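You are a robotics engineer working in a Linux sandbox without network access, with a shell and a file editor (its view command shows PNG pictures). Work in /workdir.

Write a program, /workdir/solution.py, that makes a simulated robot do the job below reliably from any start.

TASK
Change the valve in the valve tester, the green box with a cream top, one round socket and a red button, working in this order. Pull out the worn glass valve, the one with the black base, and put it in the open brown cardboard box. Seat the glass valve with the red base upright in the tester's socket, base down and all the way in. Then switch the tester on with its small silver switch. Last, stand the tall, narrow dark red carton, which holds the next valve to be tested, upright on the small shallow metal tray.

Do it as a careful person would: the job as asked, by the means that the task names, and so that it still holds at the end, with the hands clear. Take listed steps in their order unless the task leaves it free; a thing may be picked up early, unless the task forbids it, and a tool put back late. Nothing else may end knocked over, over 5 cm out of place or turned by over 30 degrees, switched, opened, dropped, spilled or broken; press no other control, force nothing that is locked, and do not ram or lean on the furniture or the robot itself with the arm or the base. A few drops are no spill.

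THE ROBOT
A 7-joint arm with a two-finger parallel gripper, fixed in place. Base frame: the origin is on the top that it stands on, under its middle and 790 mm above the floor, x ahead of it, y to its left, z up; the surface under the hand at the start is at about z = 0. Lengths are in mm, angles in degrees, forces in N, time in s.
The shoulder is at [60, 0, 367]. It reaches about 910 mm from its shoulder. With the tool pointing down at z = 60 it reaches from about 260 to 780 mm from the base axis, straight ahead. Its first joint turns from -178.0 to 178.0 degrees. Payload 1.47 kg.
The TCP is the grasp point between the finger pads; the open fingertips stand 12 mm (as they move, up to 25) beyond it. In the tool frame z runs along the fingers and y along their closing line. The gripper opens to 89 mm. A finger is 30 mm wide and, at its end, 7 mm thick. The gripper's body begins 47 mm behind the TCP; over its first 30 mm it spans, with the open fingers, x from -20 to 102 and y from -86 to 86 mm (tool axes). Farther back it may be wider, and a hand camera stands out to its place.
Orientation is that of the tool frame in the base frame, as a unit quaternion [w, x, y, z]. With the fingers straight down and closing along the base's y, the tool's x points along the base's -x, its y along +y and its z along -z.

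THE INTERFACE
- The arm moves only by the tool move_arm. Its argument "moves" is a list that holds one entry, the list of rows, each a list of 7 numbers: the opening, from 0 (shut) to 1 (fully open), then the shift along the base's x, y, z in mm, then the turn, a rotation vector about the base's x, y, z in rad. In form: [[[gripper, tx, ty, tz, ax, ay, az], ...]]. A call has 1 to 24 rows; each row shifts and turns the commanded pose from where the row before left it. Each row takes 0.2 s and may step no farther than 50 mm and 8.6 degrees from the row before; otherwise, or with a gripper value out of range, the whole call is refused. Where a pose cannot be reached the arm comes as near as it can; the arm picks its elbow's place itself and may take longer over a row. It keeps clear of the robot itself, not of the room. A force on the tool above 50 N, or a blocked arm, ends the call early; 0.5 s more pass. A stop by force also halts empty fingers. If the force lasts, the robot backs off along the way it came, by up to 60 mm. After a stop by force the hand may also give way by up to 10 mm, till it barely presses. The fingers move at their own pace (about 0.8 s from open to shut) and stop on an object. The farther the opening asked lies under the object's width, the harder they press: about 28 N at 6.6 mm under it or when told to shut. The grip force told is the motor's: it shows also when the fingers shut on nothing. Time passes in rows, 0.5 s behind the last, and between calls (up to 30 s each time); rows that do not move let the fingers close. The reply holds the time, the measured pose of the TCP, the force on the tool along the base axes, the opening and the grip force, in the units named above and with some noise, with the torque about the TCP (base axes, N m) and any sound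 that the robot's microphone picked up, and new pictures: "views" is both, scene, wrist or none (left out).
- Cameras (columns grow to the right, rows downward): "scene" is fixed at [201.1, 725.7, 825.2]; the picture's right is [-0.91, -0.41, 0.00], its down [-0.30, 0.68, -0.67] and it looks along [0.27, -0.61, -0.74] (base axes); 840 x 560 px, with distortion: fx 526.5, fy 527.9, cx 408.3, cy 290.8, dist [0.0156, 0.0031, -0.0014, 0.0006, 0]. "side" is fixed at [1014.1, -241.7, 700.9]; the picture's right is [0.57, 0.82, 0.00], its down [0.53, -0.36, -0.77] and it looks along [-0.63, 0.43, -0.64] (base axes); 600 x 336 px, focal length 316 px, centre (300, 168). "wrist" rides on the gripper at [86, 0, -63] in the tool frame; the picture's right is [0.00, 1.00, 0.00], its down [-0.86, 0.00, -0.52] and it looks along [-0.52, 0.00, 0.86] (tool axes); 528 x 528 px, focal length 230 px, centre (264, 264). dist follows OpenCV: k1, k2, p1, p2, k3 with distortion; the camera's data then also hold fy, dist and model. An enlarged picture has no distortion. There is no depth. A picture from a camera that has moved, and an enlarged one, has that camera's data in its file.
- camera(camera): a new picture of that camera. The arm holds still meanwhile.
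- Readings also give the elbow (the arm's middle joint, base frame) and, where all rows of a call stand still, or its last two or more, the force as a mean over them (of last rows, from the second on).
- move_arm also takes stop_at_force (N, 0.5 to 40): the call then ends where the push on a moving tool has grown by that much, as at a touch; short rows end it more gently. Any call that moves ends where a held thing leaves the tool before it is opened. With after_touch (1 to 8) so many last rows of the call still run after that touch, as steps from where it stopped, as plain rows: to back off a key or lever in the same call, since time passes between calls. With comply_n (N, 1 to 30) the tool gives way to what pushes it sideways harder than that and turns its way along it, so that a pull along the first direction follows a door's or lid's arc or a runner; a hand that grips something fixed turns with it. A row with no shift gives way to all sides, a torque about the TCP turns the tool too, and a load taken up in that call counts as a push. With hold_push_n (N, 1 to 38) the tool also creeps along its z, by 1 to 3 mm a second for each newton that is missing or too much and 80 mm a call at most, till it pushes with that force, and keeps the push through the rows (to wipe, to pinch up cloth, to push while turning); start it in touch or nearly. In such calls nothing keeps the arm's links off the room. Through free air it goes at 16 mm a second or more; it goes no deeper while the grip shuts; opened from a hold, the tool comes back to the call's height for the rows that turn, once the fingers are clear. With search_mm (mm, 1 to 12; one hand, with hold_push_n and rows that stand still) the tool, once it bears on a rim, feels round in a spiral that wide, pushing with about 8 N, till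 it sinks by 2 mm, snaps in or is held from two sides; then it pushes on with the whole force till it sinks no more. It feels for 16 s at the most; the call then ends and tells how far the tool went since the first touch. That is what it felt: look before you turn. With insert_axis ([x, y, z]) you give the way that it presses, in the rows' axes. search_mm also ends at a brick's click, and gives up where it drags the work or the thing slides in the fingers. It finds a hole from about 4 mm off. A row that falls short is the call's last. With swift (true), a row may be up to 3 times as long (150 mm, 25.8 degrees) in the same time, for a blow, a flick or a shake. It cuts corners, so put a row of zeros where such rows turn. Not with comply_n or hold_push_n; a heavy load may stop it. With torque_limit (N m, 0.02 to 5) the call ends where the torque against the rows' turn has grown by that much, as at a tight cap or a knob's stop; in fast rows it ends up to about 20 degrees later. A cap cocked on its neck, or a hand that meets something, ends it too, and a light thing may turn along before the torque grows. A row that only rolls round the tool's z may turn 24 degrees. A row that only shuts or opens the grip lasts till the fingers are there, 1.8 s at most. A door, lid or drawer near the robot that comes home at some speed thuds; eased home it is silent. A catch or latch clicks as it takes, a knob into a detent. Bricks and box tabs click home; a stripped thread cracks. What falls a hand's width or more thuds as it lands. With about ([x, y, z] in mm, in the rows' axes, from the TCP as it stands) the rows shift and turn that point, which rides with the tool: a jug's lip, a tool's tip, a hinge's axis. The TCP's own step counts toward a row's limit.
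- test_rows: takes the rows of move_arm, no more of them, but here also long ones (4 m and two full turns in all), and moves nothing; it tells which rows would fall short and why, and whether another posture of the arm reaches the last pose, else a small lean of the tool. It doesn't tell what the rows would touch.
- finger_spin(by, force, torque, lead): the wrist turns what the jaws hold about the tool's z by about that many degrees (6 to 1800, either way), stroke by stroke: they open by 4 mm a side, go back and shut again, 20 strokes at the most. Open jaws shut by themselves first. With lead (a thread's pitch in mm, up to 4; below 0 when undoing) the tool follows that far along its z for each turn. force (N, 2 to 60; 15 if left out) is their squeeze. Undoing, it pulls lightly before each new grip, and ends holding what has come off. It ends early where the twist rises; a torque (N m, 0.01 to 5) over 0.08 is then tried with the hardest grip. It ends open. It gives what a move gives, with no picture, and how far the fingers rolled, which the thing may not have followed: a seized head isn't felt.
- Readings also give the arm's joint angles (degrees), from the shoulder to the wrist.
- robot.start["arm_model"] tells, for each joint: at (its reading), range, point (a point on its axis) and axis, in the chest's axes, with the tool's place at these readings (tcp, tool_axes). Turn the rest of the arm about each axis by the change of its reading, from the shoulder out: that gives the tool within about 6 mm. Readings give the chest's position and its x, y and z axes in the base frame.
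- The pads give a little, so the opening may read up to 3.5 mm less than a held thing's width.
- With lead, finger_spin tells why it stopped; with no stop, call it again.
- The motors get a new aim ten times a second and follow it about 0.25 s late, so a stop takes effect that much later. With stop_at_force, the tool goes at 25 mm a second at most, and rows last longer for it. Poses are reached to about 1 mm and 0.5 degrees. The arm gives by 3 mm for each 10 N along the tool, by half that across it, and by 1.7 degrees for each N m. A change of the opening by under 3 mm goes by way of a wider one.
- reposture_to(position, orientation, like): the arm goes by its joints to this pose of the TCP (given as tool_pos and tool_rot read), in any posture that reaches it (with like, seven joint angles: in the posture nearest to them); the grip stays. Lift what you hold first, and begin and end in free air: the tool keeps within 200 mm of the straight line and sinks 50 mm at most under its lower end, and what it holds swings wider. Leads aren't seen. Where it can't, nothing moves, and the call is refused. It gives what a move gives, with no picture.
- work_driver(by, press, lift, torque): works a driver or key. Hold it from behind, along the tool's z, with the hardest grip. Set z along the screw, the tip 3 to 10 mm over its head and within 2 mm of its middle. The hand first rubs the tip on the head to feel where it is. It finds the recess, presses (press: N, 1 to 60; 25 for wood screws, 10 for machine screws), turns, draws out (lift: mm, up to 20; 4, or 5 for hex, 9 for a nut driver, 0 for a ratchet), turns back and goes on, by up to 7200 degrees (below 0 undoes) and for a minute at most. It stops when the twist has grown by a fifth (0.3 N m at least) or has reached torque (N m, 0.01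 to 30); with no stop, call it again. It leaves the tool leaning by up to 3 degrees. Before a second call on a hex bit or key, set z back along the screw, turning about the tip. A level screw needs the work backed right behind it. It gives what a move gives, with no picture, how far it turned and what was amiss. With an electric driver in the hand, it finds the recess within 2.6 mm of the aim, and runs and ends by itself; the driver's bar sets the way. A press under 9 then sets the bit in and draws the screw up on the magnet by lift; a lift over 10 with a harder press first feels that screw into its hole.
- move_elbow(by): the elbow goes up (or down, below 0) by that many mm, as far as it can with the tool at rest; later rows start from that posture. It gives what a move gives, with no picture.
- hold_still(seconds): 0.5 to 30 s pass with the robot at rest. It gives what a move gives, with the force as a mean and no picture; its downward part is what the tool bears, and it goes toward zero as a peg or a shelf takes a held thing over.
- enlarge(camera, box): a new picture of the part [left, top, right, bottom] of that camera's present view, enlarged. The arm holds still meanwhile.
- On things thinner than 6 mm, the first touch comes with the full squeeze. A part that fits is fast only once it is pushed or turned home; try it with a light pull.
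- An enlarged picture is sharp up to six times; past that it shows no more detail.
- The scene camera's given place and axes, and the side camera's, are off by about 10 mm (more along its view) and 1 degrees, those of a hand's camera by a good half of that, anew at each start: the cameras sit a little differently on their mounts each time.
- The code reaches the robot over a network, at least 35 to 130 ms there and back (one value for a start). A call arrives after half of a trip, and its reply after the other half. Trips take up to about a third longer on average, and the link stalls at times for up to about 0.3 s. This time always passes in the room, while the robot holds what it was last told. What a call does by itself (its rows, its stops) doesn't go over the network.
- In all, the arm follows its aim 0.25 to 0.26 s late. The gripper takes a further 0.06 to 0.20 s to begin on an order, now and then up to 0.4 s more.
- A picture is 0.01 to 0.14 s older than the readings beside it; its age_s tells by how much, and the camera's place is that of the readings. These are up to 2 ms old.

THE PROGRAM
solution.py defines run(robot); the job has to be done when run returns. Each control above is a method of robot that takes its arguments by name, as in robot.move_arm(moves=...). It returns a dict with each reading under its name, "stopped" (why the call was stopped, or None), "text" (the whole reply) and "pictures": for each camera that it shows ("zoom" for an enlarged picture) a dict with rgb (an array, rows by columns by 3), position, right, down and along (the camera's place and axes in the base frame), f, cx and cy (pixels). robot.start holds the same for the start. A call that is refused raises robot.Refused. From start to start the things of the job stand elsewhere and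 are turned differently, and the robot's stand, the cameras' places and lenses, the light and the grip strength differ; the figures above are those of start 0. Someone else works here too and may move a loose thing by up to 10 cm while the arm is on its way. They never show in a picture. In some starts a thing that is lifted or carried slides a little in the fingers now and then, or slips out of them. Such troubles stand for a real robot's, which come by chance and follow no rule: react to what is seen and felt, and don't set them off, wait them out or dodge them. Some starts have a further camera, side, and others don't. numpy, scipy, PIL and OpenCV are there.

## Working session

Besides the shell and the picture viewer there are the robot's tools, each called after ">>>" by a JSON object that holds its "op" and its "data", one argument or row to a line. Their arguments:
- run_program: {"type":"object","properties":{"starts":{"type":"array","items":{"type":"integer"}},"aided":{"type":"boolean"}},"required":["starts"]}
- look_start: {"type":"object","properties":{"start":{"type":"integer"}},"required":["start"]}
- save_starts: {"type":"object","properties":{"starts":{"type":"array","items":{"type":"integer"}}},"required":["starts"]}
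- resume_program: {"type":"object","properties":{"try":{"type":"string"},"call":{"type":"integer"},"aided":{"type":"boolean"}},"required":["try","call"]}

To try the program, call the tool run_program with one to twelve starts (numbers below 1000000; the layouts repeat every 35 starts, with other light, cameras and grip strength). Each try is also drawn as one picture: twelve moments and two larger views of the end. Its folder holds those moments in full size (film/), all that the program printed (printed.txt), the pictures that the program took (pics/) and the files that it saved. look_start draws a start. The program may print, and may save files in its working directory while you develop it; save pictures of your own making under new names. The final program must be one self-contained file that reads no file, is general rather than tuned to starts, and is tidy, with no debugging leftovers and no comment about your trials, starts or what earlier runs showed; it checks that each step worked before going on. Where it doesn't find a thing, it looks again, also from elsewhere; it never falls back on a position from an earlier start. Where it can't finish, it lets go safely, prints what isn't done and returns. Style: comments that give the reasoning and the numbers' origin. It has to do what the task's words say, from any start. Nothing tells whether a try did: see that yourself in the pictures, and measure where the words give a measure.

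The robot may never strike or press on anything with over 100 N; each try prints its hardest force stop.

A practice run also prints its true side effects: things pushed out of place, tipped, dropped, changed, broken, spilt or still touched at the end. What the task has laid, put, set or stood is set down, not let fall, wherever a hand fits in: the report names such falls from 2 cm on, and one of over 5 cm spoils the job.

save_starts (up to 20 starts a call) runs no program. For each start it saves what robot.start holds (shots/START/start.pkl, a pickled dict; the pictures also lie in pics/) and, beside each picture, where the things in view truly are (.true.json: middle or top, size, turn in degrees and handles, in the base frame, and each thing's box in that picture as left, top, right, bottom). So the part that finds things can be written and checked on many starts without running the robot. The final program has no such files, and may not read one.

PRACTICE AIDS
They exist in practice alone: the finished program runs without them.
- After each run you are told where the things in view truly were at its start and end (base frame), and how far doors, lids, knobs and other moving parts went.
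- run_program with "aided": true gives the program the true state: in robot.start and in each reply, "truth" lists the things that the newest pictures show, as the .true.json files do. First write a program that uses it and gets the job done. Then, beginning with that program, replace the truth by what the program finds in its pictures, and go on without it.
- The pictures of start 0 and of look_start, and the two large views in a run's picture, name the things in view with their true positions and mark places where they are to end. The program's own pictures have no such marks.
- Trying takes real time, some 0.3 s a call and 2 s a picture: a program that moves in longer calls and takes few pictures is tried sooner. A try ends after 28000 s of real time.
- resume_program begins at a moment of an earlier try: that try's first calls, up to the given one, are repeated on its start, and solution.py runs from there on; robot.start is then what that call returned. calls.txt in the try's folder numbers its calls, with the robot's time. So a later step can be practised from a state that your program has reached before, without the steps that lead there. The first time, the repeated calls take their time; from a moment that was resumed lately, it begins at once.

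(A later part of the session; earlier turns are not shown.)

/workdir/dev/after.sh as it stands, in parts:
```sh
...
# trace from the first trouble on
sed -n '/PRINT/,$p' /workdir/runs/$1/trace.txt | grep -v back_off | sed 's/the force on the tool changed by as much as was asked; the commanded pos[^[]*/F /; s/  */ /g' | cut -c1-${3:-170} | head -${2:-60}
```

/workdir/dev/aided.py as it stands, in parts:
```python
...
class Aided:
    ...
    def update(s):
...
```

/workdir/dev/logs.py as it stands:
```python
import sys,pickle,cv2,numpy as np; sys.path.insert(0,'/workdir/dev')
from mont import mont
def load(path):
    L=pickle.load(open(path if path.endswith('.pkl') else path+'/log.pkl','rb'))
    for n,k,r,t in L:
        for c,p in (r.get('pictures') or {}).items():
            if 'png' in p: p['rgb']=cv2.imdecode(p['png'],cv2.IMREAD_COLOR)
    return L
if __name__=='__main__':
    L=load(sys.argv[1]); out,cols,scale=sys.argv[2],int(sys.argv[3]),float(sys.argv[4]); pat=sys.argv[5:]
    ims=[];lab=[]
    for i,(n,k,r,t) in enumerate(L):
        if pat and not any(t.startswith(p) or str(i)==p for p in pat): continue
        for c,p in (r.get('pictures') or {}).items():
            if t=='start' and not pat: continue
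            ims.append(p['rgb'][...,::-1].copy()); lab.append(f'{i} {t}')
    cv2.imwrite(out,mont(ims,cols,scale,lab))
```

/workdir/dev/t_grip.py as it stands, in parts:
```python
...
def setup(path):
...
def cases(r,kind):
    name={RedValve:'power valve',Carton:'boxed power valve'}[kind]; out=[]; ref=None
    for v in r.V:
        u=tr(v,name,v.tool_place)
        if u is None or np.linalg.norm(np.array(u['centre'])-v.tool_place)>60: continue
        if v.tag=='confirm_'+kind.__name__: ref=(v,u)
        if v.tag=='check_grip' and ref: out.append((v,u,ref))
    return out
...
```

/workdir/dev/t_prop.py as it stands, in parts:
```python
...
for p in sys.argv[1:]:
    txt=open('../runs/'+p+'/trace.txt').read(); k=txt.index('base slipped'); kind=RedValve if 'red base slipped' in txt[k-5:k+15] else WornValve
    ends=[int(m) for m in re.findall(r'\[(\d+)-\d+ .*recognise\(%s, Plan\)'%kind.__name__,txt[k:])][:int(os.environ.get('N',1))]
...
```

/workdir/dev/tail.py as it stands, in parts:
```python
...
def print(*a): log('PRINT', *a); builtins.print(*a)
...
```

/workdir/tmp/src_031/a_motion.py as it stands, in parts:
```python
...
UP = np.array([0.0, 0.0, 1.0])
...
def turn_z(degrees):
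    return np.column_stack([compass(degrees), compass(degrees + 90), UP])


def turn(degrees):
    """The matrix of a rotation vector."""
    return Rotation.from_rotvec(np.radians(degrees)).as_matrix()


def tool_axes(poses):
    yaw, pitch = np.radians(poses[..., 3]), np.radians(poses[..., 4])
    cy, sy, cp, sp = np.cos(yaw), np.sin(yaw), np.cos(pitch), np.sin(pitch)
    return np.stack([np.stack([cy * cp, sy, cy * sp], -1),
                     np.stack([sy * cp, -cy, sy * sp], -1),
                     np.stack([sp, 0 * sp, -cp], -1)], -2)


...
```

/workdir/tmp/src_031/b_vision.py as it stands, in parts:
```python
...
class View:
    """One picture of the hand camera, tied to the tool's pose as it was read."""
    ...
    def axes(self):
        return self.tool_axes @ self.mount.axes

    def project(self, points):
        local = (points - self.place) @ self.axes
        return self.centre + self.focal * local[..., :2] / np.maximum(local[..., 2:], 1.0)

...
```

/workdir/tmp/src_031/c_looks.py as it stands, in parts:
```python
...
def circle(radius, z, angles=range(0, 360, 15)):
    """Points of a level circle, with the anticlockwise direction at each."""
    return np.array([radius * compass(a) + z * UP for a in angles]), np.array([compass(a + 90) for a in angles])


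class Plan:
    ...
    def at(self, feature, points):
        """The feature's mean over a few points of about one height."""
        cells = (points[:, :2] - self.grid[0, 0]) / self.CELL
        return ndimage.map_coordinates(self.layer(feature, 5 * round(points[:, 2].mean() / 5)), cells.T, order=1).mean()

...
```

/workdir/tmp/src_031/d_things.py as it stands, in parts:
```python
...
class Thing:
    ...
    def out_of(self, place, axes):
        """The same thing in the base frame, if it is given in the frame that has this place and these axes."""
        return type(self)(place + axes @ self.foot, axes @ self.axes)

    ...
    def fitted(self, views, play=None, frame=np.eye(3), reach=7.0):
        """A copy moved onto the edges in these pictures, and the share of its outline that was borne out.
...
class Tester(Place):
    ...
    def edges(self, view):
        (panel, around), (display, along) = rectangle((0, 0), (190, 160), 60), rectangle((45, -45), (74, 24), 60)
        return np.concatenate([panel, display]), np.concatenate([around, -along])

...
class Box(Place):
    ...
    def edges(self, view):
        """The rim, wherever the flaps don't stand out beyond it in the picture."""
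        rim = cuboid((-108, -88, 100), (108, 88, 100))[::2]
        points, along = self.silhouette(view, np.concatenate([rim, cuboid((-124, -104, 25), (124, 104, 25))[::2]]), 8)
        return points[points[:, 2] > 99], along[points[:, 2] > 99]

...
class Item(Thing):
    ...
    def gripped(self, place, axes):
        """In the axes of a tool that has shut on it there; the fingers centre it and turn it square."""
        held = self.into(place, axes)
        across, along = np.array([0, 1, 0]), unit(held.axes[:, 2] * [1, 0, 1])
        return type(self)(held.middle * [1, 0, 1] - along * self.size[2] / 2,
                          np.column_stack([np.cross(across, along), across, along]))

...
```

```bash
cd /workdir; for r in 033_start26 033_start28; do echo == $r; sed -n '/switch_on/,$p' runs/$r/trace.txt | grep -v back_off | sed 's/the force on the tool changed by as much as was asked; the commanded pos[^[]*/F /; s/  */ /g' | cut -c1-190; grep -n "Box" runs/$r/trace.txt | cut -c1-150; done; cat dev/st.py; ls dev
```

```text
== 033_start26
[81-93 t200 c2.1] switch_on(0) -> True 
[94-93 t200 c0.3] plan_take(Carton[632.6 79.8 0. ] y22 t0, Tray[656.1 178.8 0. ] y151 t0) -> (3.49, [632.6 79.8 67. -68.1 10. ]) 
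 fit 0.94 Carton[632.8 80.1 0. ] y21 t0 err[-0.2 0.1 -0.5] tt0
[95-95 t204 c0.1] confirm(Carton) -> [0.2 0.3 0. ] 
 fit 0.89 Carton[632.9 80.3 0. ] y22 t0 err[-0.1 0.3 -0.5] tt0
[102-102 t214 c0.1] confirm(Carton) -> [0.1 0.2 0. ] 
[94-108 t222 c0.2] take(Carton, [632.6 79.8 67. -68.1 10. ]) -> None 
 fit 0.89 Tray[657.1 178.4 0. ] y150 t0 err[-0.9 0.4 0. ] tt0
[110-110 t227 c0.1] confirm(Tray) -> [ 0.9 -0.4 0. ] 
 grip first 0.80 best 0.81 Carton[657.3 178. 91.4] y-124 t0 err[-0.8 -1.1 -1.1] tt0
[111-111 t228 c1.4] check_grip() -> None Carton[657.8 178.8 92.2] y-124 t0 err[-0.3 -0.1 -0.3] tt0
 STOP 115 stopped in row 3: F [656.5, 178.8, 69.9] [-1.3, 0.2, 0.3] 38.3
[113-116 t238 c0.0] lower([657.1 178.5 69.7 56.6 10. ], Tray[657.1 178.4 0. ] y150 t0) -> True [-0.6 0.3 0.2] gap 31
 fit 0.59 Carton[656.2 178.4 2. ] y-123 t0 err[ 0.2 -0.6 -0.5] tt0
[119-119 t242 c0.1] confirm(Carton) -> [-0.9 -0. 0. ] 
[109-119 t242 c1.8] put(Tray[656.1 178.8 0. ] y151 t0) -> True 
PRINT All steps are done.
real 500 clock 247
1:      fit 0.96 Box[560.8 596.2   0. ] y155 t0 err[ 0.8 -3.8 -0. ] tt0
2:      fit 0.52 Box[534.9 586.1   0. ] y65 t0 err[-25.1 -13.9  -0. ] tt0
3:      fit 0.37 Box[570.1 570.    0. ] y66 t0 err[ 10.1 -30.    0. ] tt0
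4:[33-32 t65 c7.6] recognise(Box, Plan) -> Box[560.8 596.2   0. ] y155 t0 err[ 0.8 -3.8 -0. ] tt0 
17:[33-32 t65 c0.2] plan_take(WornValve[731.8 -52.9  64. ] y0 t0, Box[560.8 596.2   0. ] y155 t0) -> (4.27, [731.8 -52.9 117.  -44.5  10. ]) 
21:      fit 0.92 Box[559.1 593.3   0. ] y156 t0 err[-0.9 -6.7 -0. ] tt0
22:[44-44 t120 c0.1] confirm(Box) -> [-1.6 -3.   0. ] 
24:[46-49 t131 c0.0] lower([555.3 571.   59.3  49.1  10.3], Box[559.1 593.3   0. ] y156 t0) -> True [-0.   0.3 -0.6] gap 20
25:[43-52 t135 c3.2] put(Box[560.8 596.2   0. ] y155 t0) -> True 
== 033_start28
[94-106 t244 c1.6] switch_on(0) -> True 
[107-106 t244 c0.3] plan_take(Carton[637.2 117.8 0. ] y61 t0, Tray[666.9 216. 0. ] y150 t0) -> (2.07, [637.2 117.8 67. -29.4 10. ]) 
 fit 0.95 Carton[636.7 118.5 0. ] y63 t0 err[-0.3 0.5 -0.5] tt0
[108-108 t248 c0.1] confirm(Carton) -> [-0.5 0.7 0. ] 
 fit 0.84 Carton[636.5 118.7 0. ] y63 t0 err[-0.5 0.7 -0.5] tt0
[113-113 t256 c0.1] confirm(Carton) -> [-0.2 0.3 0. ] 
[107-118 t262 c0.2] take(Carton, [637.2 117.8 67. -29.4 10. ]) -> None 
 fit 0.92 Tray[668.3 215.9 0. ] y150 t0 err[ 0.3 -0.1 0. ] tt0
[120-120 t267 c0.1] confirm(Tray) -> [ 1.3 -0.2 0. ] 
 grip first 0.68 best 0.71 Carton[664.1 211.3 122.7] y-121 t17 err[ 5.3 7.4 28.1] tt0
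[121-121 t268 c1.4] check_grip() -> None Carton[664.1 211.3 122.7] y-121 t17 err[ 5.3 7.4 28.1] tt0
[119-121 t268 c1.7] put(Tray[666.9 216. 0. ] y150 t0) -> ! 
PRINT Trying again: the hand has no room at the metal tray
 grip first 0.53 best 0.69 Carton[540.3 439.8 72.3] y-138 t0 err[ 0.6 1.1 31.8] tt18
[124-124 t275 c1.4] check_grip() -> None Carton[540.4 439.4 70.4] y-138 t0 err[ 0.3 0.4 29.9] tt18
 STOP 126 stopped in row 5: F [535.0, 435.2, 70.2] [0.0, -0.3, 0.5] 38.0
[126-127 t281 c0.0] lower([534.9 435.7 36.9 42.5 27.8], Bench[636.5 118.7 0. ] y12 t0) -> True [ 0.1 -0.4 33.3] gap 11
[123-129 t284 c2.2] put(Bench[636.5 118.7 0. ] y12 t0) -> True 
 fit 0.95 Carton[551. 449.7 0. ] y42 t0 err[ 0. -0.3 -0.5] tt0
[142-141 t299 c0.7] recognise(Carton, Plan) -> Carton[551. 449.7 0. ] y42 t0 err[ 0. -0.3 -0.5] tt0 
[142-141 t299 c0.2] plan_take(Carton[551. 449.7 0. ] y42 t0, Tray[668.3 215.9 0. ] y150 t0) -> (1.26, [551. 449.7 67. 42.5 10. ]) 
 fit 0.79 Carton[550.7 449.9 0. ] y43 t0 err[-0.3 -0.1 -0.5] tt0
[143-143 t308 c0.1] confirm(Carton) -> [-0.3 0.1 0. ] 
 fit 0.85 Carton[550.8 449.4 0. ] y43 t0 err[-0.2 -0.6 -0.5] tt0
[149-149 t316 c0.1] confirm(Carton) -> [ 0. -0.5 0. ] 
[142-154 t323 c0.2] take(Carton, [551. 449.7 67. 42.5 10. ]) -> None 
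 fit 0.91 Tray[667.6 215.8 0. ] y150 t0 err[-0.4 -0.2 0. ] tt0
[156-156 t328 c0.1] confirm(Tray) -> [-0.7 -0.1 0. ] 
 grip first 0.69 best 0.69 Carton[667.4 214.5 91.9] y149 t1 err[-0.9 -0. -0.6] tt0
[157-157 t329 c1.4] check_grip() -> None Carton[667.5 214.5 92.8] y149 t0 err[-0.3 -0.3 0.3] tt0
 STOP 161 stopped in row 3: F [668.3, 215.7, 69.4] [0.3, -0.1, 0.9] 38.1
[159-162 t339 c0.0] lower([667.6 215.8 69.1 -30.4 10.2], Tray[667.6 215.8 0. ] y150 t0) -> True [ 0.6 -0.1 0.3] gap 30
 fit 0.80 Carton[667.6 216.2 2. ] y149 t0 err[-0.4 0.2 -0.5] tt0
[165-165 t343 c0.1] confirm(Carton) -> [0. 0.4 0. ] 
[155-165 t343 c1.8] put(Tray[668.3 215.9 0. ] y150 t0) -> True 
PRINT All steps are done.
real 715 clock 348
1:      fit 0.85 Box[616.  670.6   0. ] y142 t0 err[1.  4.6 0. ] tt0
2:      fit 0.73 Box[629.6 687.8   0. ] y142 t0 err[14.6 21.8  0. ] tt0
3:[33-32 t65 c8.7] recognise(Box, Plan) -> Box[616.  670.6   0. ] y142 t0 err[1.  4.6 0. ] tt0 
15:[43-42 t110 c46.9] plan_take(WornValve[799.7 -14.2  60. ] y0 t0, Box[616.  670.6   0. ] y142 t0) -> (40.04, [799.7 -14.2 139.   -1.1  45. ]) 
19:      fit 0.95 Box[615.2 669.6   0. ] y141 t0 err[0.2 3.6 0. ] tt0
20:[57-57 t165 c0.1] confirm(Box) -> [-0.8 -1.   0. ] 
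22:[59-64 t177 c0.0] lower([596.8 656.1  85.4  50.7  45.2], Box[615.2 669.6   0. ] y141 t0) -> True [-0.8  0.5  0.1] gap 12
23:[56-67 t182 c1.9] put(Box[616.  670.6   0. ] y142 t0) -> True 
"""offline job state after the survey of a logged run (cached)"""
from t_grip import *
class Fake:
    class Refused(Exception): pass
    def __init__(s,start): s.start=start
def state(path):
    r=setup(path); job=Job(Fake(r.L[0][2])); job.mount=r.mount; f=f'/workdir/tmp/st_{r.name}.pkl'
    if os.path.exists(f):
        h,th=pickle.load(open(f,'rb')); job.room.set_fixtures(h)
        for n,(foot,axes) in th.items(): job.things[globals()[n]]=globals()[n](foot,axes)
    else:
        sv=r.views('survey')[:12]; t=Tester([*r.panel[:2],0],turn_z(r.panel[2])).fitted(sv)[0]
        job.things[Lamp]=Lamp(t.foot,t.axes); plan=Plan(sv,relief(sv),GROUND[0,0,:2],GROUND[-1,-1,:2]); job.room.set_fixtures(plan.heights); job.room.note(t)
        for k in (Box,Tray,Carton,RedValve,WornValve): job.recognise(k,plan)
        pickle.dump((job.room.heights,{k.__name__:(v.foot,v.axes) for k,v in job.things.items()}),open(f,'wb'))
    return r,job
def scan(r,idx,place):
    vs=[v for v in r.V if v.i in idx]; return Plan(vs,relief(vs),np.array(place[:2])-200.,np.array(place[:2])+200.)
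def hmap(job,extra=()):
    im=cv2.applyColorMap(np.uint8(np.clip(job.room.heights*2,0,255)),cv2.COLORMAP_TURBO)[::-1,::-1]; im=cv2.resize(im,None,fx=4,fy=4,interpolation=cv2.INTER_NEAREST)
    for t in list(job.things.values())+list(extra):
        if isinstance(t,Lamp): continue
        c=t.at(t.corners()); px=np.column_stack([(902.5-c[:,1])*.8,(1002.5-c[:,0])*.8]); cv2.polylines(im,[cv2.convexHull(px.astype(np.int32))],True,(255,255,255),1)
    return im
__pycache__
after.sh
aided.py
base.py
boxreach.py
calls.py
camv.py
chk_link.py
cube.py
digest.py
hand.py
hook_both.py
hook_drop.py
hook_mix.py
hook_move.py
hook_stuck.py
inhand.py
lamp.py
logs.py
mkst.py
mont.py
moved.py
planchk.py
planchk3.py
pv.py
showlog.py
st.py
sub.py
summ.py
sw_test.py
t_all.py
t_box.py
t_box0.py
t_box1.py
t_box2.py
t_cal.py
t_chain.py
t_col.py
t_conf.py
t_conf2.py
t_disp.py
t_fall.py
t_fallen.py
t_find.py
t_fp.py
t_grip.py
t_grip2.py
t_grip3.py
t_grip4.py
t_hand.py
t_hand2.py
t_hand3.py
t_hand4.py
t_left.py
t_lie.py
t_mc.py
t_mem.py
t_mvs.py
t_on.py
t_on2.py
t_on3.py
t_panel0.py
t_panel1.py
t_plan.py
t_prop.py
t_red0.py
t_red1.py
t_sw.py
t_tray.py
t_tray3.py
t_tray4.py
t_vis.py
t_way.py
t_worn.py
t_worn0.py
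t_worn1.py
t_worn2.py
t_worn3.py
tail.py
```

```bash
cd /workdir; cat dev/t_grip.py dev/t_grip4.py; cat dev/base.py; grep -h "grip first" runs/0[12]*/trace.txt runs/03*/trace.txt | wc -l; ls runs/*/log.pkl | wc -l; nproc; free -g | head -2
```

```text
"""replays check_grip on logged pictures: collects (view, believed-in-hand, truth-in-hand)"""
from pv import *
import re
def setup(path):
    r=Run(path); f=f'/workdir/tmp/cal_{r.name}.npy'
    sv=r.views('survey')
    r.mount.bench_tint=np.zeros(2)
    r.mount.bench_tint=np.nanmedian([sample(tint(v),v.project(GROUND[40:130:2,80:190:2])) for v in sv[:12]],(0,1,2))
    if os.path.exists(f): r.mount.correct(np.load(f))
    else:
        t=Tester([*r.panel[:2],0],turn_z(r.panel[2])); t=t.calibrated(sv[:12]); t.calibrated(sv[:12]+r.views('look_from','look_at')[:3]); np.save(f,r.mount.fix)
    for v in r.V: v.maps.clear()
    return r
def cases(r,kind):
    name={RedValve:'power valve',Carton:'boxed power valve'}[kind]; out=[]; ref=None
    for v in r.V:
        u=tr(v,name,v.tool_place)
        if u is None or np.linalg.norm(np.array(u['centre'])-v.tool_place)>60: continue
        if v.tag=='confirm_'+kind.__name__: ref=(v,u)
        if v.tag=='check_grip' and ref: out.append((v,u,ref))
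    return out
if __name__=='__main__':
    data=[]
    for p in sys.argv[1:]:
        r=setup(p)
        for kind in (RedValve,Carton):
            for v,u,ref in cases(r,kind):
                v.maps.clear(); ref[0].maps.clear(); data.append((r.name,kind.__name__,v,u,ref))
                print(r.name,kind.__name__,v.i,v.tool_axes.T@(np.array(u['centre'])-v.tool_place),u['tilt'],'ref',ref[0].tool_axes.T@(np.array(ref[1]['centre'])-ref[0].tool_place),'pitch %.0f'%np.degrees(np.arcsin(v.tool_axes[2,0])),u.keys() if len(data)==1 else '')
from pv import *
D=pickle.load(open('/workdir/tmp/grips.pkl','rb'))
for name,kn,v,u,(rv,ru) in D:
    if kn!='Carton': continue
    t0=Carton([*ru['centre'][:2],0],turn_z(ru['yaw']))
    t0,s0=t0.fitted([rv]); held=t0.into(rv.tool_place,rv.tool_axes); held.foot[1]-=held.middle[1]
    fits=[]
    for slide in (0,8,-8,16,-16,24):
        for swing in (0,-10,10):
            g=held.out_of(v.tool_place-slide*UP,v.tool_axes@turn([0,swing,0])); fits.append(g.fitted([v],(10,2,10,0,10,0),v.tool_axes))
    seen,share=max(fits,key=lambda f:f[1]); c=np.array(u['centre'])
    print(name,v.i,'%.2f'%share,'mid err',turn_z(bearing(v.tool_axes[:,1])+90).T@(seen.middle-c),'tilt %.0f/%.0f'%(np.degrees(np.arccos(seen.axes[2,2])),u['tilt']),'| first %.2f'%fits[0][1],turn_z(bearing(v.tool_axes[:,1])+90).T@(fits[0][0].middle-c))
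import numpy as np, pickle, time
from scipy.spatial.transform import Rotation as Ro
np.set_printoptions(precision=2,suppress=True,linewidth=200)
def rot(q): return Ro.from_quat([q[1],q[2],q[3],q[0]]).as_matrix()
DOWN=np.diag([-1.,1,-1])
def Rz(a): return Ro.from_euler('z',a,degrees=True).as_matrix()
def Ry(a): return Ro.from_euler('y',a,degrees=True).as_matrix()
def Rx(a): return Ro.from_euler('x',a,degrees=True).as_matrix()
def ori(yaw,lean=0,roll=0):
    # lean>0: fingers point outward (along heading)
    return Rz(yaw)@Ry(-lean)@Rx(roll)@DOWN
class Arm:
    def __init__(s,robot):
        s.r=robot; s.take(robot.start); s.g=1.0; s.log=[]; s.sync()
    def take(s,r):
        s.last=r; s.p=np.array(r['tool_pos'],float); s.R=rot(r['tool_rot']); return r
    def sync(s): s.cp=s.p.copy(); s.cR=s.R.copy()
    def rows(s,p,R,step=45,turn=8,g=None):
        g=s.g if g is None else g
        d=np.array(p,float)-s.cp; w=Ro.from_matrix(R@s.cR.T).as_rotvec()
        n=int(max(1,np.ceil(np.linalg.norm(d)/step),np.ceil(np.degrees(np.linalg.norm(w))/turn)))
        return [[g,*(d/n),*(w/n)]]*n
    def go(s,p,R=None,step=45,turn=8,views=None,**kw):
        R=s.cR if R is None else R
        rows=s.rows(p,R,step,turn); s.cp=np.array(p,float); s.cR=R
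        while rows:
            k=dict(kw)
            if views and len(rows)<=24: k['views']=views
            r=s.take(s.r.move_arm(moves=[[list(map(float,x)) for x in rows[:24]]],**k)); rows=rows[24:]
            if r['stopped']: print('stopped',r['stopped']); s.sync(); break
        e=Ro.from_matrix(R@s.R.T).as_rotvec()
        print('go',np.array(p),'err',s.p-p,np.degrees(e),'F',r['force'],'q',r['joint angles'],'w',r['width'],'t',r['clock'],r.get('sound',''))
        return r
    def grip(s,g):
        s.g=g; r=s.take(s.r.move_arm(moves=[[[g,0,0,0,0,0,0]]])); print('grip',g,r['width'],r['grasp_force'],r['force']); return r
    def snap(s,tag,cam='wrist'):
        r=s.r.camera(camera=cam); r['pose']=(s.p.copy(),s.R.copy()); s.log.append((tag,r)); return r
    def zoom(s,tag,cam,pt,half):
        c=s.lastpic(cam); d=np.array(pt)-c['position']
        u=c['cx']+c['f']*(d@c['right'])/(d@c['along']); v=c['cy']+c['f']*(d@c['down'])/(d@c['along'])
        H,W=c['rgb'].shape[:2]
        u=np.clip(u,half,W-half); v=np.clip(v,half,H-half)
        r=s.r.enlarge(camera=cam,box=[int(u-half),int(v-half),int(u+half),int(v+half)]); s.log.append((tag,r)); return r
    def lastpic(s,cam):
        for t,r in s.log[::-1]:
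            if cam in r['pictures']: return r['pictures'][cam]
        return s.r.start['pictures'][cam]
    def save(s,name='log.pkl'): pickle.dump(s.log,open(name,'wb'))
def truth(r,name):
    return [t for t in r['truth'] if t['name']==name] if isinstance(r['truth'],list) else r['truth']

def rv(w): return Ro.from_rotvec(w).as_matrix()
class Kin:
    def __init__(s,start):
        m=start['arm_model']; s.at=np.array(m['at']); s.rng=np.array(m['range'])
        C=np.array(start['chest axes']).T; c=np.array(start['chest position'])
        s.pt=np.array(m['point'])@C.T+c; s.ax=np.array(m['axis'])@C.T; s.ax/=np.linalg.norm(s.ax,axis=1)[:,None]
        s.tcp=C@np.array(m['tcp'])+c; s.T=C@np.array(m['tool_axes']).T
    def fk(s,q):
        R=np.eye(3); t=np.zeros(3); P=[];A=[];F=[]
        for i in range(7):
            P.append(R@s.pt[i]+t); A.append(R@s.ax[i])
            Ri=rv(s.ax[i]*np.radians(q[i]-s.at[i])); t=t+R@(s.pt[i]-Ri@s.pt[i]); R=R@Ri
        return R@s.tcp+t,R@s.T,np.array(P),np.array(A)
    def ik(s,p,R,q0=None):
        h=np.degrees(np.arctan2(p[1],p[0]-60))
        if q0 is None:
            yaw=np.degrees(np.arctan2(R[1,0],R[0,0]))
            q0=[h,20,0,90,0,70,(h-yaw+180)%360-180]
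        q=np.array(q0,float); q[2]=0; free=[0,1,3,4,5,6]
        for it in range(60):
            t,T,P,A=s.fk(q); e=np.r_[p-t,200*Ro.from_matrix(R@T.T).as_rotvec()]
            if np.linalg.norm(e)<0.05: break
            J=np.c_[np.cross(A,t-P),200*A].T[:,free]
            d=np.degrees(np.linalg.solve(J.T@J+25*np.eye(6),J.T@e)); d*=min(1,15/np.abs(d).max())
            q[free]+=d
        return q,np.linalg.norm(e)
def quat(R):
    x,y,z,w=Ro.from_matrix(R).as_quat(); return [float(w),float(x),float(y),float(z)]
def pose(p,spin,lean=0):
    # spin 0: camera on the far side; heading from the first joint
    h=np.degrees(np.arctan2(p[1],p[0]-60))
    return Rz(h)@Ry(-lean)@Rz(180+spin)@DOWN
177
126
2
               total        used        free      shared  buff/cache   available
Mem:               3           0           3           0           0           3
```

```bash
cd /workdir; grep "grip first" runs/*/trace.txt | sed 's/runs\///; s/\/trace.txt://; s/  */ /g' | awk '{d=$6-$4; if (d>=0.06) print}' | cut -c1-150
```

```text
009_start2 grip first 0.52 best 0.94 Carton[636.9 95.5 79.1] y119 t5 err[ 0.5 -0.6 -0.6] tt5
012_start54 grip first 0.77 best 0.85 Carton[688. 160.6 92.4] y-46 t0 err[-0.3 -0.3 -0.1] tt0
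012_start86 grip first 0.47 best 0.90 Carton[634.7 106.4 79.7] y31 t12 err[-1. -0.9 -0.9] tt12
014_start71 grip first 0.60 best 0.87 Carton[690.2 159.8 91.9] y44 t0 err[-0.7 -1.4 -0.6] tt0
014_start77 grip first 0.64 best 0.89 Carton[559.1 207.8 85.2] y53 t0 err[-0.8 -0.1 0.7] tt0
015_start0 grip first 0.56 best 0.64 Carton[690.3 160.1 74.3] y-146 t2 err[ 1.1 -0.3 -20.3] tt0
015_start53 grip first 0.30 best 0.86 Carton[686.9 158.1 74.7] y136 t3 err[-0.4 -1.1 -0.8] tt3
016_start108 grip first 0.46 best 0.79 Carton[649.9 152.4 75.9] y105 t12 err[-1. -0.3 -0.7] tt12
017_start5 grip first 0.72 best 0.78 Carton[688.4 160.1 91.7] y134 t0 err[-0.8 -0.8 -0.8] tt1
020_start157 grip first 0.66 best 0.79 Carton[690.8 163.7 103.3] y-136 t4 err[-1.7 -0.9 9.7] tt0
020_start157 grip first 0.50 best 0.84 Carton[692.5 158.3 96.1] y134 t3 err[-1. 1.9 33.6] tt6
020_start157 grip first 0.74 best 0.83 Carton[688.4 162.7 90.6] y134 t1 err[-0.3 0.3 33.1] tt3
020_start157 grip first 0.57 best 0.84 Carton[690.2 162.8 78.5] y-136 t4 err[-0.5 -0.2 -2.1] tt4
023_start183 grip first 0.86 best 0.94 Carton[647. 91.2 87.7] y139 t2
024_start190 grip first 0.52 best 0.92 Carton[695.4 164.9 82.8] y135 t1 err[-0.3 -0.2 -0.7] tt1
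024_start194 grip first 0.80 best 0.87 Carton[689.7 160.2 89.7] y134 t0 err[-0.2 -0.5 0.1] tt0
026_start251 grip first 0.69 best 0.80 Carton[608.8 90.5 98.1] y-141 t1 err[-0. -0.2 1.6] tt0
030_start222 grip first 0.29 best 0.89 Carton[630.3 146.5 79.5] y-146 t0 err[-0.7 -1.6 -1. ] tt1
030_start263 grip first 0.68 best 0.79 Carton[692.8 164.8 70.2] y-136 t6 err[-0.7 -0.6 -0.5] tt5
030_start264 grip first 0.51 best 0.94 RedValve[733.2 -52.2 134.7] y85 t1 err[ 0. -0.8 1.2] tt1
033_start28 grip first 0.53 best 0.69 Carton[540.3 439.8 72.3] y-138 t0 err[ 0.6 1.1 31.8] tt18
```

```bash
cd /workdir/dev; cat pv.py; ls ../tmp/cal_* | wc -l; ls ../runs/*/log.pkl | sed 's/..\/runs\///; s/\/log.pkl//' | tr '\n' ' '
```

```text
import sys,glob,pickle,time,os; sys.path.insert(0,'/workdir/dev')
for _f in sorted(glob.glob('/workdir/src/[a-e]_*.py')): exec(compile(open(_f).read(),_f,'exec'))
from logs import load; from mont import mont
np.set_printoptions(precision=1,suppress=True,linewidth=200)
class Run:
        s.name=path.split('/')[-1]; L=load(path); s.L=L
        class R: start=L[0][2]
        s.arm=arm=Arm(R); s.mount=Mount(arm); s.V=[]; s.truth={}
        for i,(n,k,r,t) in enumerate(L[1:],1):
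            if 'tool_pos' in r: arm.read(r)
            for c,p in (r.get('pictures') or {}).items():
                if c in('wrist','zoom'):
                    v=View(p,arm,s.mount); v.tag=t; v.i=i; v.truth=r.get('truth',[]); s.V.append(v)
        for v in s.views('survey')[::-1]:
            for t in v.truth:
                c=np.array(t.get('centre',t.get('top',[0,0,0]))); n=t['name']
                n={'mailing carton':'box','boxed power valve':'carton','parts tray':'tray','valve tester socket':'socket','valve tester':'tester'}.get(n,n)
                if n=='power valve': n='worn' if c[2]>80 else 'red'
                if n=='radio microphone pack': n+=str(c[0])
                s.truth[n]=dict(t,c=c)
        so=s.truth['socket']['c']; s.panel=np.array([*(so+turn_z(-135)@[-30,-25,0])[:2],-135.])
        f=f'/workdir/tmp/fix_{s.name}.npy'
        if os.path.exists(f): s.mount.correct(np.load(f))
    def views(s,*tags): return [v for v in s.V if v.tag in tags]
RUNS=sorted(glob.glob('/workdir/runs/007_*'))
def ortho(v,spot,size,z,res=0.5):
    u,w=np.meshgrid(np.arange(-size[0]/2,size[0]/2,res)+res/2,-np.arange(-size[1]/2,size[1]/2,res)-res/2)
    return cv2.remap(v.rgb[...,::-1].copy(),v.project(placed(np.stack([u,w,0*u+z],-1),spot)).astype(np.float32),None,cv2.INTER_CUBIC)
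def bench(r):
    r.mount.bench_tint=np.zeros(2)
    g=np.stack(np.meshgrid(np.arange(300,750,10.),np.arange(0,550,10.),[0.]),-1).reshape(-1,3)
    r.mount.bench_tint=np.nanmedian(np.concatenate([sample(tint(v).astype(np.float32),v.project(g)) for v in r.views('survey')]),0)
def show(m,lo=0,hi=1): 
    im=cv2.cvtColor((ramp(np.nan_to_num(m),lo,hi)*255).astype(np.uint8),cv2.COLOR_GRAY2BGR); im[np.isnan(m)]=(90,0,0); return im
def bgr(v,gain=1): return cv2.convertScaleAbs(v.rgb[...,::-1].copy(),alpha=gain)
def dots(im,px,col=(0,255,0)):
    for p in px: cv2.circle(im,(int(p[0]*4),int(p[1]*4)),5,col,-1,cv2.LINE_AA,2)
    return im
def tr(v,name,near):
    c=[t for t in v.truth if t['name']==name]; return min(c,key=lambda t:np.linalg.norm(np.array(t['centre'])-near)) if c else None
85
003_start0 004_start0 005_start0 006_start13 006_start3 007_start1 007_start11 007_start4 007_start5 007_start7 007_start9 008_start3 009_start10 009_start12 009_start14 009_start2 009_start6 009_start8 011_start1 011_start11 011_start13 011_start5 011_start7 011_start9 012_start35 012_start36 012_start39 012_start51 012_start52 012_start53 012_start54 012_start74 012_start85 012_start86 013_start0 013_start1 013_start11 013_start13 013_start17 013_start18 013_start5 013_start9 014_start71 014_start73 014_start76 014_start77 014_start79 014_start82 014_start87 014_start89 015_start0 015_start1 015_start11 015_start13 015_start19 015_start5 015_start53 015_start9 016_start105 016_start108 016_start109 016_start115 016_start44 016_start46 017_start105 017_start11 017_start13 017_start46 017_start5 017_start53 019_start11 019_start140 019_start151 019_start46 019_start48 019_start81 020_start11 020_start140 020_start143 020_start147 020_start150 020_start154 020_start157 020_start81 023_start177 023_start178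 023_start181 023_start182 023_start183 023_start187 023_start189 023_start191 024_start175 024_start176 024_start179 024_start184 024_start185 024_start190 024_start192 024_start194 025_start210 025_start212 025_start213 025_start217 025_start219 025_start222 025_start225 025_start229 026_start212 026_start217 026_start222 026_start245 026_start248 026_start251 026_start256 026_start261 030_start222 030_start246 030_start249 030_start253 030_start256 030_start259 030_start263 030_start264 033_start26 033_start28 
```

```bash
cd /workdir/dev; cat > mk_grips.py <<'E'
"""collects every logged grip check with the truth, as small pickles"""
from t_grip import *
os.makedirs('/workdir/tmp/gr',exist_ok=True)
for p in sys.argv[1:]:
    name=p.split('/')[-1]; f=f'/workdir/tmp/gr/{name}.pkl'
    if os.path.exists(f): continue
    try: r=setup(p)
    except Exception as e: print(name,'skip',repr(e)[:60]); continue
    out=[]
    for kind in (RedValve,Carton):
        for v,u,(rv,ru) in cases(r,kind):
            out.append(dict(name=name,kind=kind.__name__,i=v.i,view={k:x for k,x in v.__dict__.items() if k not in('maps','mount','truth')},u=u,ru=ru,rplace=rv.tool_place,raxes=rv.tool_axes,mount=dict(place=r.mount.place,axes=r.mount.axes,bench_tint=r.mount.bench_tint)))
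    pickle.dump(out,open(f,'wb')); print(name,len(out),flush=True)
E
L=$(ls ../runs/0{09,1?,2?,3?}_*/log.pkl | sed 's/\/log.pkl//'); echo $L | wc -w
(echo $L | tr ' ' '\n' | awk 'NR%2==0' | xargs timeout 560 python3 mk_grips.py > ../tmp/mk0.txt 2>&1 &
echo $L | tr ' ' '\n' | awk 'NR%2==1' | xargs timeout 560 python3 mk_grips.py > ../tmp/mk1.txt 2>&1; wait); cat ../tmp/mk0.txt ../tmp/mk1.txt | awk '{print $2}' | sort | uniq -c; ls ../tmp/gr | wc -l
```

```text
114
     15 0
     22 1
     59 2
      4 3
      1 4
      1 5
      1 9
     11 skip
103
```

```bash
cd /workdir/dev; cat > gr.py <<'E'
from pv import *
class M: pass
def data(kind):
    out=[]
    for f in sorted(glob.glob('/workdir/tmp/gr/*.pkl')):
        for c in pickle.load(open(f,'rb')):
            if c['kind']!=kind.__name__ or c['ru']['tilt']>5: continue
            v=View.__new__(View); v.__dict__.update(c['view']); v.maps={}; v.mount=M(); v.mount.__dict__.update(c['mount'])
            cen=np.array(c['ru']['centre']); t0=kind(cen-kind.size[2]/2*UP,turn_z(c['ru']['yaw']))
            c['held']=t0.gripped(c['rplace'],c['raxes']); c['v']=v; c['c']=np.array(c['u']['centre']); out.append(c)
    return out
def tilt(t): return np.degrees(np.arccos(np.clip(t.axes[2,2],-1,1)))
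def allfits(c):
    v=c['v']; return [c['held'].out_of(v.tool_place-s*UP,v.tool_axes@turn([0,w,0])).fitted([v],(10,2,10,0,10,0),v.tool_axes) for s in (0,8,-8,16,-16,24) for w in (0,-10,10)]
if __name__=='__main__':
    for kind in (Carton,RedValve):
        D=data(kind); print(kind.__name__,len(D))
        for c in D:
            v=c['v']; b=c['held'].out_of(v.tool_place,v.tool_axes); fits=allfits(c); v.maps.clear()
            e=np.array([np.linalg.norm(f.middle-c['c']) for f,_ in fits]); s=np.array([x for _,x in fits]); k=s.argmax()
            good=s[e<3.5].max(initial=0); bad=s[e>6].max(initial=0); kb=np.argmax(np.where(e>6,s,-1))
            moved=c['c']-b.middle
            if good-bad<0.15 or np.linalg.norm(moved)>4:
                print(c['name'],c['i'],'true move',moved,'tilt',c['u']['tilt'],'| good %.2f bad %.2f'%(good,bad),'bad err',fits[kb][0].middle-c['c'],'t%.0f'%tilt(fits[kb][0]),'| first %.2f e%.0f'%(s[0],e[0]),flush=True)
E
timeout 560 python3 gr.py
```

```text
Carton 85
009_start10 111 true move [ 0.1  0.  -1.9] tilt 0 | good 0.72 bad 0.64 bad err [ 8.4  8.1 31.3] t18 | first 0.68 e0
009_start14 108 true move [ 0.9  1.1 -1.4] tilt 0 | good 0.75 bad 0.64 bad err [12.8  5.4 32.9] t21 | first 0.72 e2
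009_start2 112 true move [ -0.1   0.5 -14.9] tilt 5 | good 0.94 bad 0.56 bad err [-0.2 -1.1 22.9] t3 | first 0.91 e1
009_start8 111 true move [-0.6  0.4 -1.6] tilt 0 | good 0.86 bad 0.77 bad err [-3.1  2.6  8.1] t11 | first 0.86 e0
011_start11 112 true move [-0.7 -0.3 -5.8] tilt 0 | good 0.80 bad 0.70 bad err [  0.2   0.1 -19.4] t2 | first 0.47 e0
011_start13 105 true move [ 0.1  0.6 -0.5] tilt 0 | good 0.85 bad 0.74 bad err [  0.6   0.2 -15.9] t5 | first 0.85 e1
011_start9 108 true move [0.7 0.8 0.3] tilt 0 | good 0.75 bad 0.60 bad err [ 1.2  1.3 -7.8] t7 | first 0.75 e1
012_start35 108 true move [ 0.5 -0.  -0.5] tilt 0 | good 0.83 bad 0.70 bad err [-3.8 -3.2  6.1] t12 | first 0.81 e1
012_start39 112 true move [-1.7 -1.4 -0.7] tilt 0 | good 0.79 bad 0.65 bad err [ 6.6  6.5 30.1] t16 | first 0.75 e1
012_start74 114 true move [-1.  -1.1 -0.5] tilt 0 | good 0.84 bad 0.73 bad err [-3.3 -4.6  6.9] t13 | first 0.82 e2
012_start86 107 true move [ -0.9  -0.3 -13.1] tilt 12 | good 0.90 bad 0.63 bad err [  0.6   0.2 -11.8] t2 | first 0.43 e13
014_start77 124 true move [-2.1 -3.1 -7.2] tilt 0 | good 0.89 bad 0.64 bad err [-1.7 -1.4  7.2] t7 | first 0.64 e8
014_start79 126 true move [ 0.6  0.3 -1.6] tilt 0 | good 0.77 bad 0.65 bad err [ 7.   7.5 29.6] t18 | first 0.77 e1
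014_start87 134 true move [-1.1 -0.9 -0.8] tilt 0 | good 0.86 bad 0.73 bad err [ -0.2  -0.1 -17.3] t5 | first 0.82 e1
014_start89 124 true move [ 1.1  0.3 -1.4] tilt 0 | good 0.75 bad 0.64 bad err [ 7.1  7.8 30. ] t17 | first 0.66 e1
015_start0 342 true move [-0.2 -0.5 -2.4] tilt 0 | good 0.55 bad 0.59 bad err [ 2.5 -3.3 11.2] t9 | first 0.55 e1
015_start0 348 true move [-0.1  0.1 -2. ] tilt 2 | good 0.49 bad 0.74 bad err [-0.6 -2.9  7.7] t7 | first 0.49 e1
015_start13 137 true move [ -8.9  -6.1 -19.4] tilt 0 | good 0.00 bad 0.60 bad err [6.9 4.9 1.3] t15 | first 0.35 e11
015_start13 175 true move [ 0.7  1.3 -2.7] tilt 1 | good 0.88 bad 0.74 bad err [-4.2 -4.4  7.7] t13 | first 0.84 e1
015_start53 173 true move [ -1.1  -0.9 -19.3] tilt 3 | good 0.90 bad 0.65 bad err [-3.  -2.8 15.3] t10 | first 0.33 e13
016_start105 199 true move [-0.4 -0.3 -0.8] tilt 0 | good 0.80 bad 0.71 bad err [ -0.2  -0.2 -18.7] t3 | first 0.73 e1
016_start108 138 true move [  0.3   0.  -14.4] tilt 12 | good 0.79 bad 0.52 bad err [-3.4 -0.5 15.4] t12 | first 0.43 e10
016_start109 129 true move [ 0.2  0.5 -0.9] tilt 0 | good 0.76 bad 0.71 bad err [ 8.9  7.3 31.3] t20 | first 0.74 e2
016_start115 107 true move [ 0.9  0.5 -1.3] tilt 0 | good 0.74 bad 0.66 bad err [ -0.1   0.4 -11.8] t7 | first 0.66 e1
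016_start44 140 true move [ 1.5  0.6 -2.1] tilt 0 | good 0.73 bad 0.70 bad err [ 5.5  6.6 28.8] t16 | first 0.62 e3
017_start105 136 true move [ 6.7 -6.5  1.7] tilt 0 | good 0.25 bad 0.42 bad err [-7.2  7.   1.6] t14 | first 0.24 e11
017_start11 153 true move [  5.4 -11.9 -10.1] tilt 180 | good 0.00 bad 0.82 bad err [-4.   8.4  0.8] t19 | first 0.45 e18
017_start13 207 true move [ 0.1  0.5 -0.5] tilt 0 | good 0.88 bad 0.74 bad err [-4.4 -4.3  6.7] t12 | first 0.82 e2
019_start48 135 true move [-9.8 -7.  -9.1] tilt 0 | good 0.00 bad 0.82 bad err [6.1 4.7 1.6] t14 | first 0.18 e28
020_start11 151 true move [ 0.3 -0.2 -0.4] tilt 0 | good 0.70 bad 0.62 bad err [  0.1  -0.4 -13.3] t3 | first 0.70 e2
020_start140 171 true move [-0.8 -0.1  0.5] tilt 0 | good 0.75 bad 0.70 bad err [ 7.4  7.2 30.6] t17 | first 0.72 e1
020_start147 190 true move [ 0.4 -0.1 -1. ] tilt 0 | good 0.81 bad 0.72 bad err [ 3.2 -2.3 -6.1] t9 | first 0.81 e1
020_start150 140 true move [ 8.3 -8.4 14.7] tilt 4 | good 0.92 bad 0.35 bad err [-12.3  12.5 -10.2] t44 | first 0.35 e20
020_start157 195 true move [ 0.6  0.6 -3.1] tilt 0 | good 0.00 bad 0.77 bad err [-1.7 -1.   9.3] t4 | first 0.63 e7
020_start157 203 true move [-0.2  0.9 -3.1] tilt 4 | good 0.00 bad 0.80 bad err [-0.3 -0.6  7.4] t1 | first 0.39 e10
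020_start157 210 true move [ 1.   0.4 -7.5] tilt 2 | good 0.00 bad 0.72 bad err [ 1.6  2.9 29.9] t8 | first 0.52 e7
020_start157 215 true move [ 0.8 -1.4 -6.9] tilt 6 | good 0.63 bad 0.81 bad err [-1.5  2.5 10.1] t11 | first 0.31 e7
020_start157 220 true move [ 1.1 -0.9 -7.6] tilt 3 | good 0.63 bad 0.81 bad err [-1.2  1.5 11.2] t7 | first 0.67 e9
020_start157 225 true move [ 1.5 -0.6 -7.6] tilt 3 | good 0.00 bad 0.85 bad err [-1.9  1.1 11.9] t7 | first 0.67 e9
020_start157 230 true move [ 1.  -1.1 -6.7] tilt 4 | good 0.00 bad 0.83 bad err [-0.3  0.9 33. ] t0 | first 0.21 e6
020_start157 236 true move [-0.3 -0.1 -7.6] tilt 4 | good 0.86 bad 0.67 bad err [ 3.6  3.8 27. ] t11 | first 0.86 e2
024_start184 172 true move [-0.3  0.4 -1. ] tilt 0 | good 0.74 bad 0.65 bad err [ 5.8  5.1 28.6] t15 | first 0.74 e3
024_start190 304 true move [ -1.6   2.1 -11.4] tilt 1 | good 0.91 bad 0.67 bad err [-0.2 -0.2 20.1] t1 | first 0.53 e5
024_start192 182 true move [ 0.4 -0.1 -2.3] tilt 0 | good 0.77 bad 0.72 bad err [ 6.2  5.6 28.7] t16 | first 0.75 e2
025_start213 230 true move [-0.   0.7 -8.1] tilt 2 | good 0.83 bad 0.81 bad err [ 1.5 -7.9 29.2] t14 | first 0.74 e0
025_start219 143 true move [ 0.2  0.5 -0.3] tilt 0 | good 0.80 bad 0.85 bad err [ 7.7  7.7 28.4] t19 | first 0.76 e1
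025_start229 160 true move [-1.6 -0.8 -0.7] tilt 0 | good 0.74 bad 0.64 bad err [-3.  -3.8  5.7] t11 | first 0.72 e1
030_start222 189 true move [-0.2  0.5 -9.2] tilt 1 | good 0.90 bad 0.61 bad err [-5.2 -4.7  4.8] t14 | first 0.29 e5
030_start259 164 true move [ 0.1 -0.1 -0.7] tilt 0 | good 0.79 bad 0.71 bad err [ 9.4  4.2 30.1] t18 | first 0.74 e0
030_start263 173 true move [  0.8   0.9 -23.9] tilt 5 | good 0.79 bad 0.67 bad err [-2.6 -2.4 17.2] t10 | first 0.67 e18
033_start26 111 true move [ 0.5  0.3 -1.5] tilt 0 | good 0.82 bad 0.72 bad err [ 4.4  6.6 28.8] t15 | first 0.80 e2
033_start28 121 true move [-1.1 -1.  -3.4] tilt 0 | good 0.70 bad 0.64 bad err [ 5.4  7.6 28.2] t17 | first 0.70 e3
033_start28 124 true move [-0.2 -0.6 -4. ] tilt 18 | good 0.76 bad 0.61 bad err [ 0.8  1.2 32.7] t1 | first 0.71 e1
033_start28 157 true move [-1.1  1.1 -1.7] tilt 0 | good 0.70 bad 0.62 bad err [ 9.1 -5.8 33.3] t17 | first 0.69 e1
RedValve 85
009_start12 73 true move [ 0.4 -0.1  4.1] tilt 0 | good 0.85 bad 0.45 bad err [ -7.7   6.6 -12.4] t18 | first 0.83 e2
011_start5 71 true move [-0.6  0.1  4.7] tilt 0 | good 0.85 bad 0.59 bad err [-5.5 -6.6 -1.9] t18 | first 0.83 e2
011_start5 78 true move [-0.2 -0.9  4.3] tilt 5 | good 0.85 bad 0.56 bad err [ -4.   50.  -15.1] t26 | first 0.81 e2
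012_start53 71 true move [-0.8 -0.2  4.8] tilt 5 | good 0.87 bad 0.55 bad err [ 0.7 -0.4 -9.7] t15 | first 0.87 e1
013_start18 73 true move [0.1 0.4 5. ] tilt 3 | good 0.84 bad 0.44 bad err [  1.7  -3.  -18.6] t22 | first 0.82 e1
015_start53 138 true move [ 1.2 15.1 -8.1] tilt 1 | good 0.91 bad 0.59 bad err [ -2.2 -23.6 -25.2] t75 | first 0.27 e29
030_start264 120 true move [ 1.2 14.2 -7.7] tilt 1 | good 0.92 bad 0.53 bad err [ 1.4 42.8 12.8] t19 | first 0.39 e36
```

```bash
cd /workdir/dev; cat > gr_show.py <<'E'
from gr import *
D=data(Carton); ims=[]
want=[('033_start28',121),('025_start219',143),('016_start44',140),('015_start0',348),('020_start157',195),('020_start157',225),('011_start13',105),('030_start263',173),('009_start2',112),('025_start213',230),('012_start86',107),('014_start87',134)]
for n,i in want:
    c=[c for c in D if (c['name'],c['i'])==(n,i)][0]; v=c['v']; fits=allfits(c)
    e=np.array([np.linalg.norm(f.middle-c['c']) for f,_ in fits]); s=np.array([x for _,x in fits])
    g=fits[np.argmax(np.where(e<3.5,s,-e))][0]; b=fits[np.argmax(np.where(e>6,s,-1))][0]
    im=np.uint8(255*(v.rgb[...,::-1]/255.)**0.55); im=cv2.resize(im[220:460,150:390],None,fx=1.75,fy=1.75,interpolation=cv2.INTER_CUBIC)
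    for t,col in ((g,(0,255,0)),(b,(255,255,0))):
        for p in (v.project(t.at(t.edges(v)[0]))-[150,220]+.5)*1.75: cv2.circle(im,(int(p[0]),int(p[1])),1,col,-1)
    cv2.putText(im,f'{n} {i}',(4,14),0,.5,(255,255,255)); ims.append(im)
cv2.imwrite('../tmp/gr_show.png',np.vstack([np.hstack(ims[k:k+4]) for k in (0,4,8)]))
E
python3 gr_show.py
```

```text
(no output)
```

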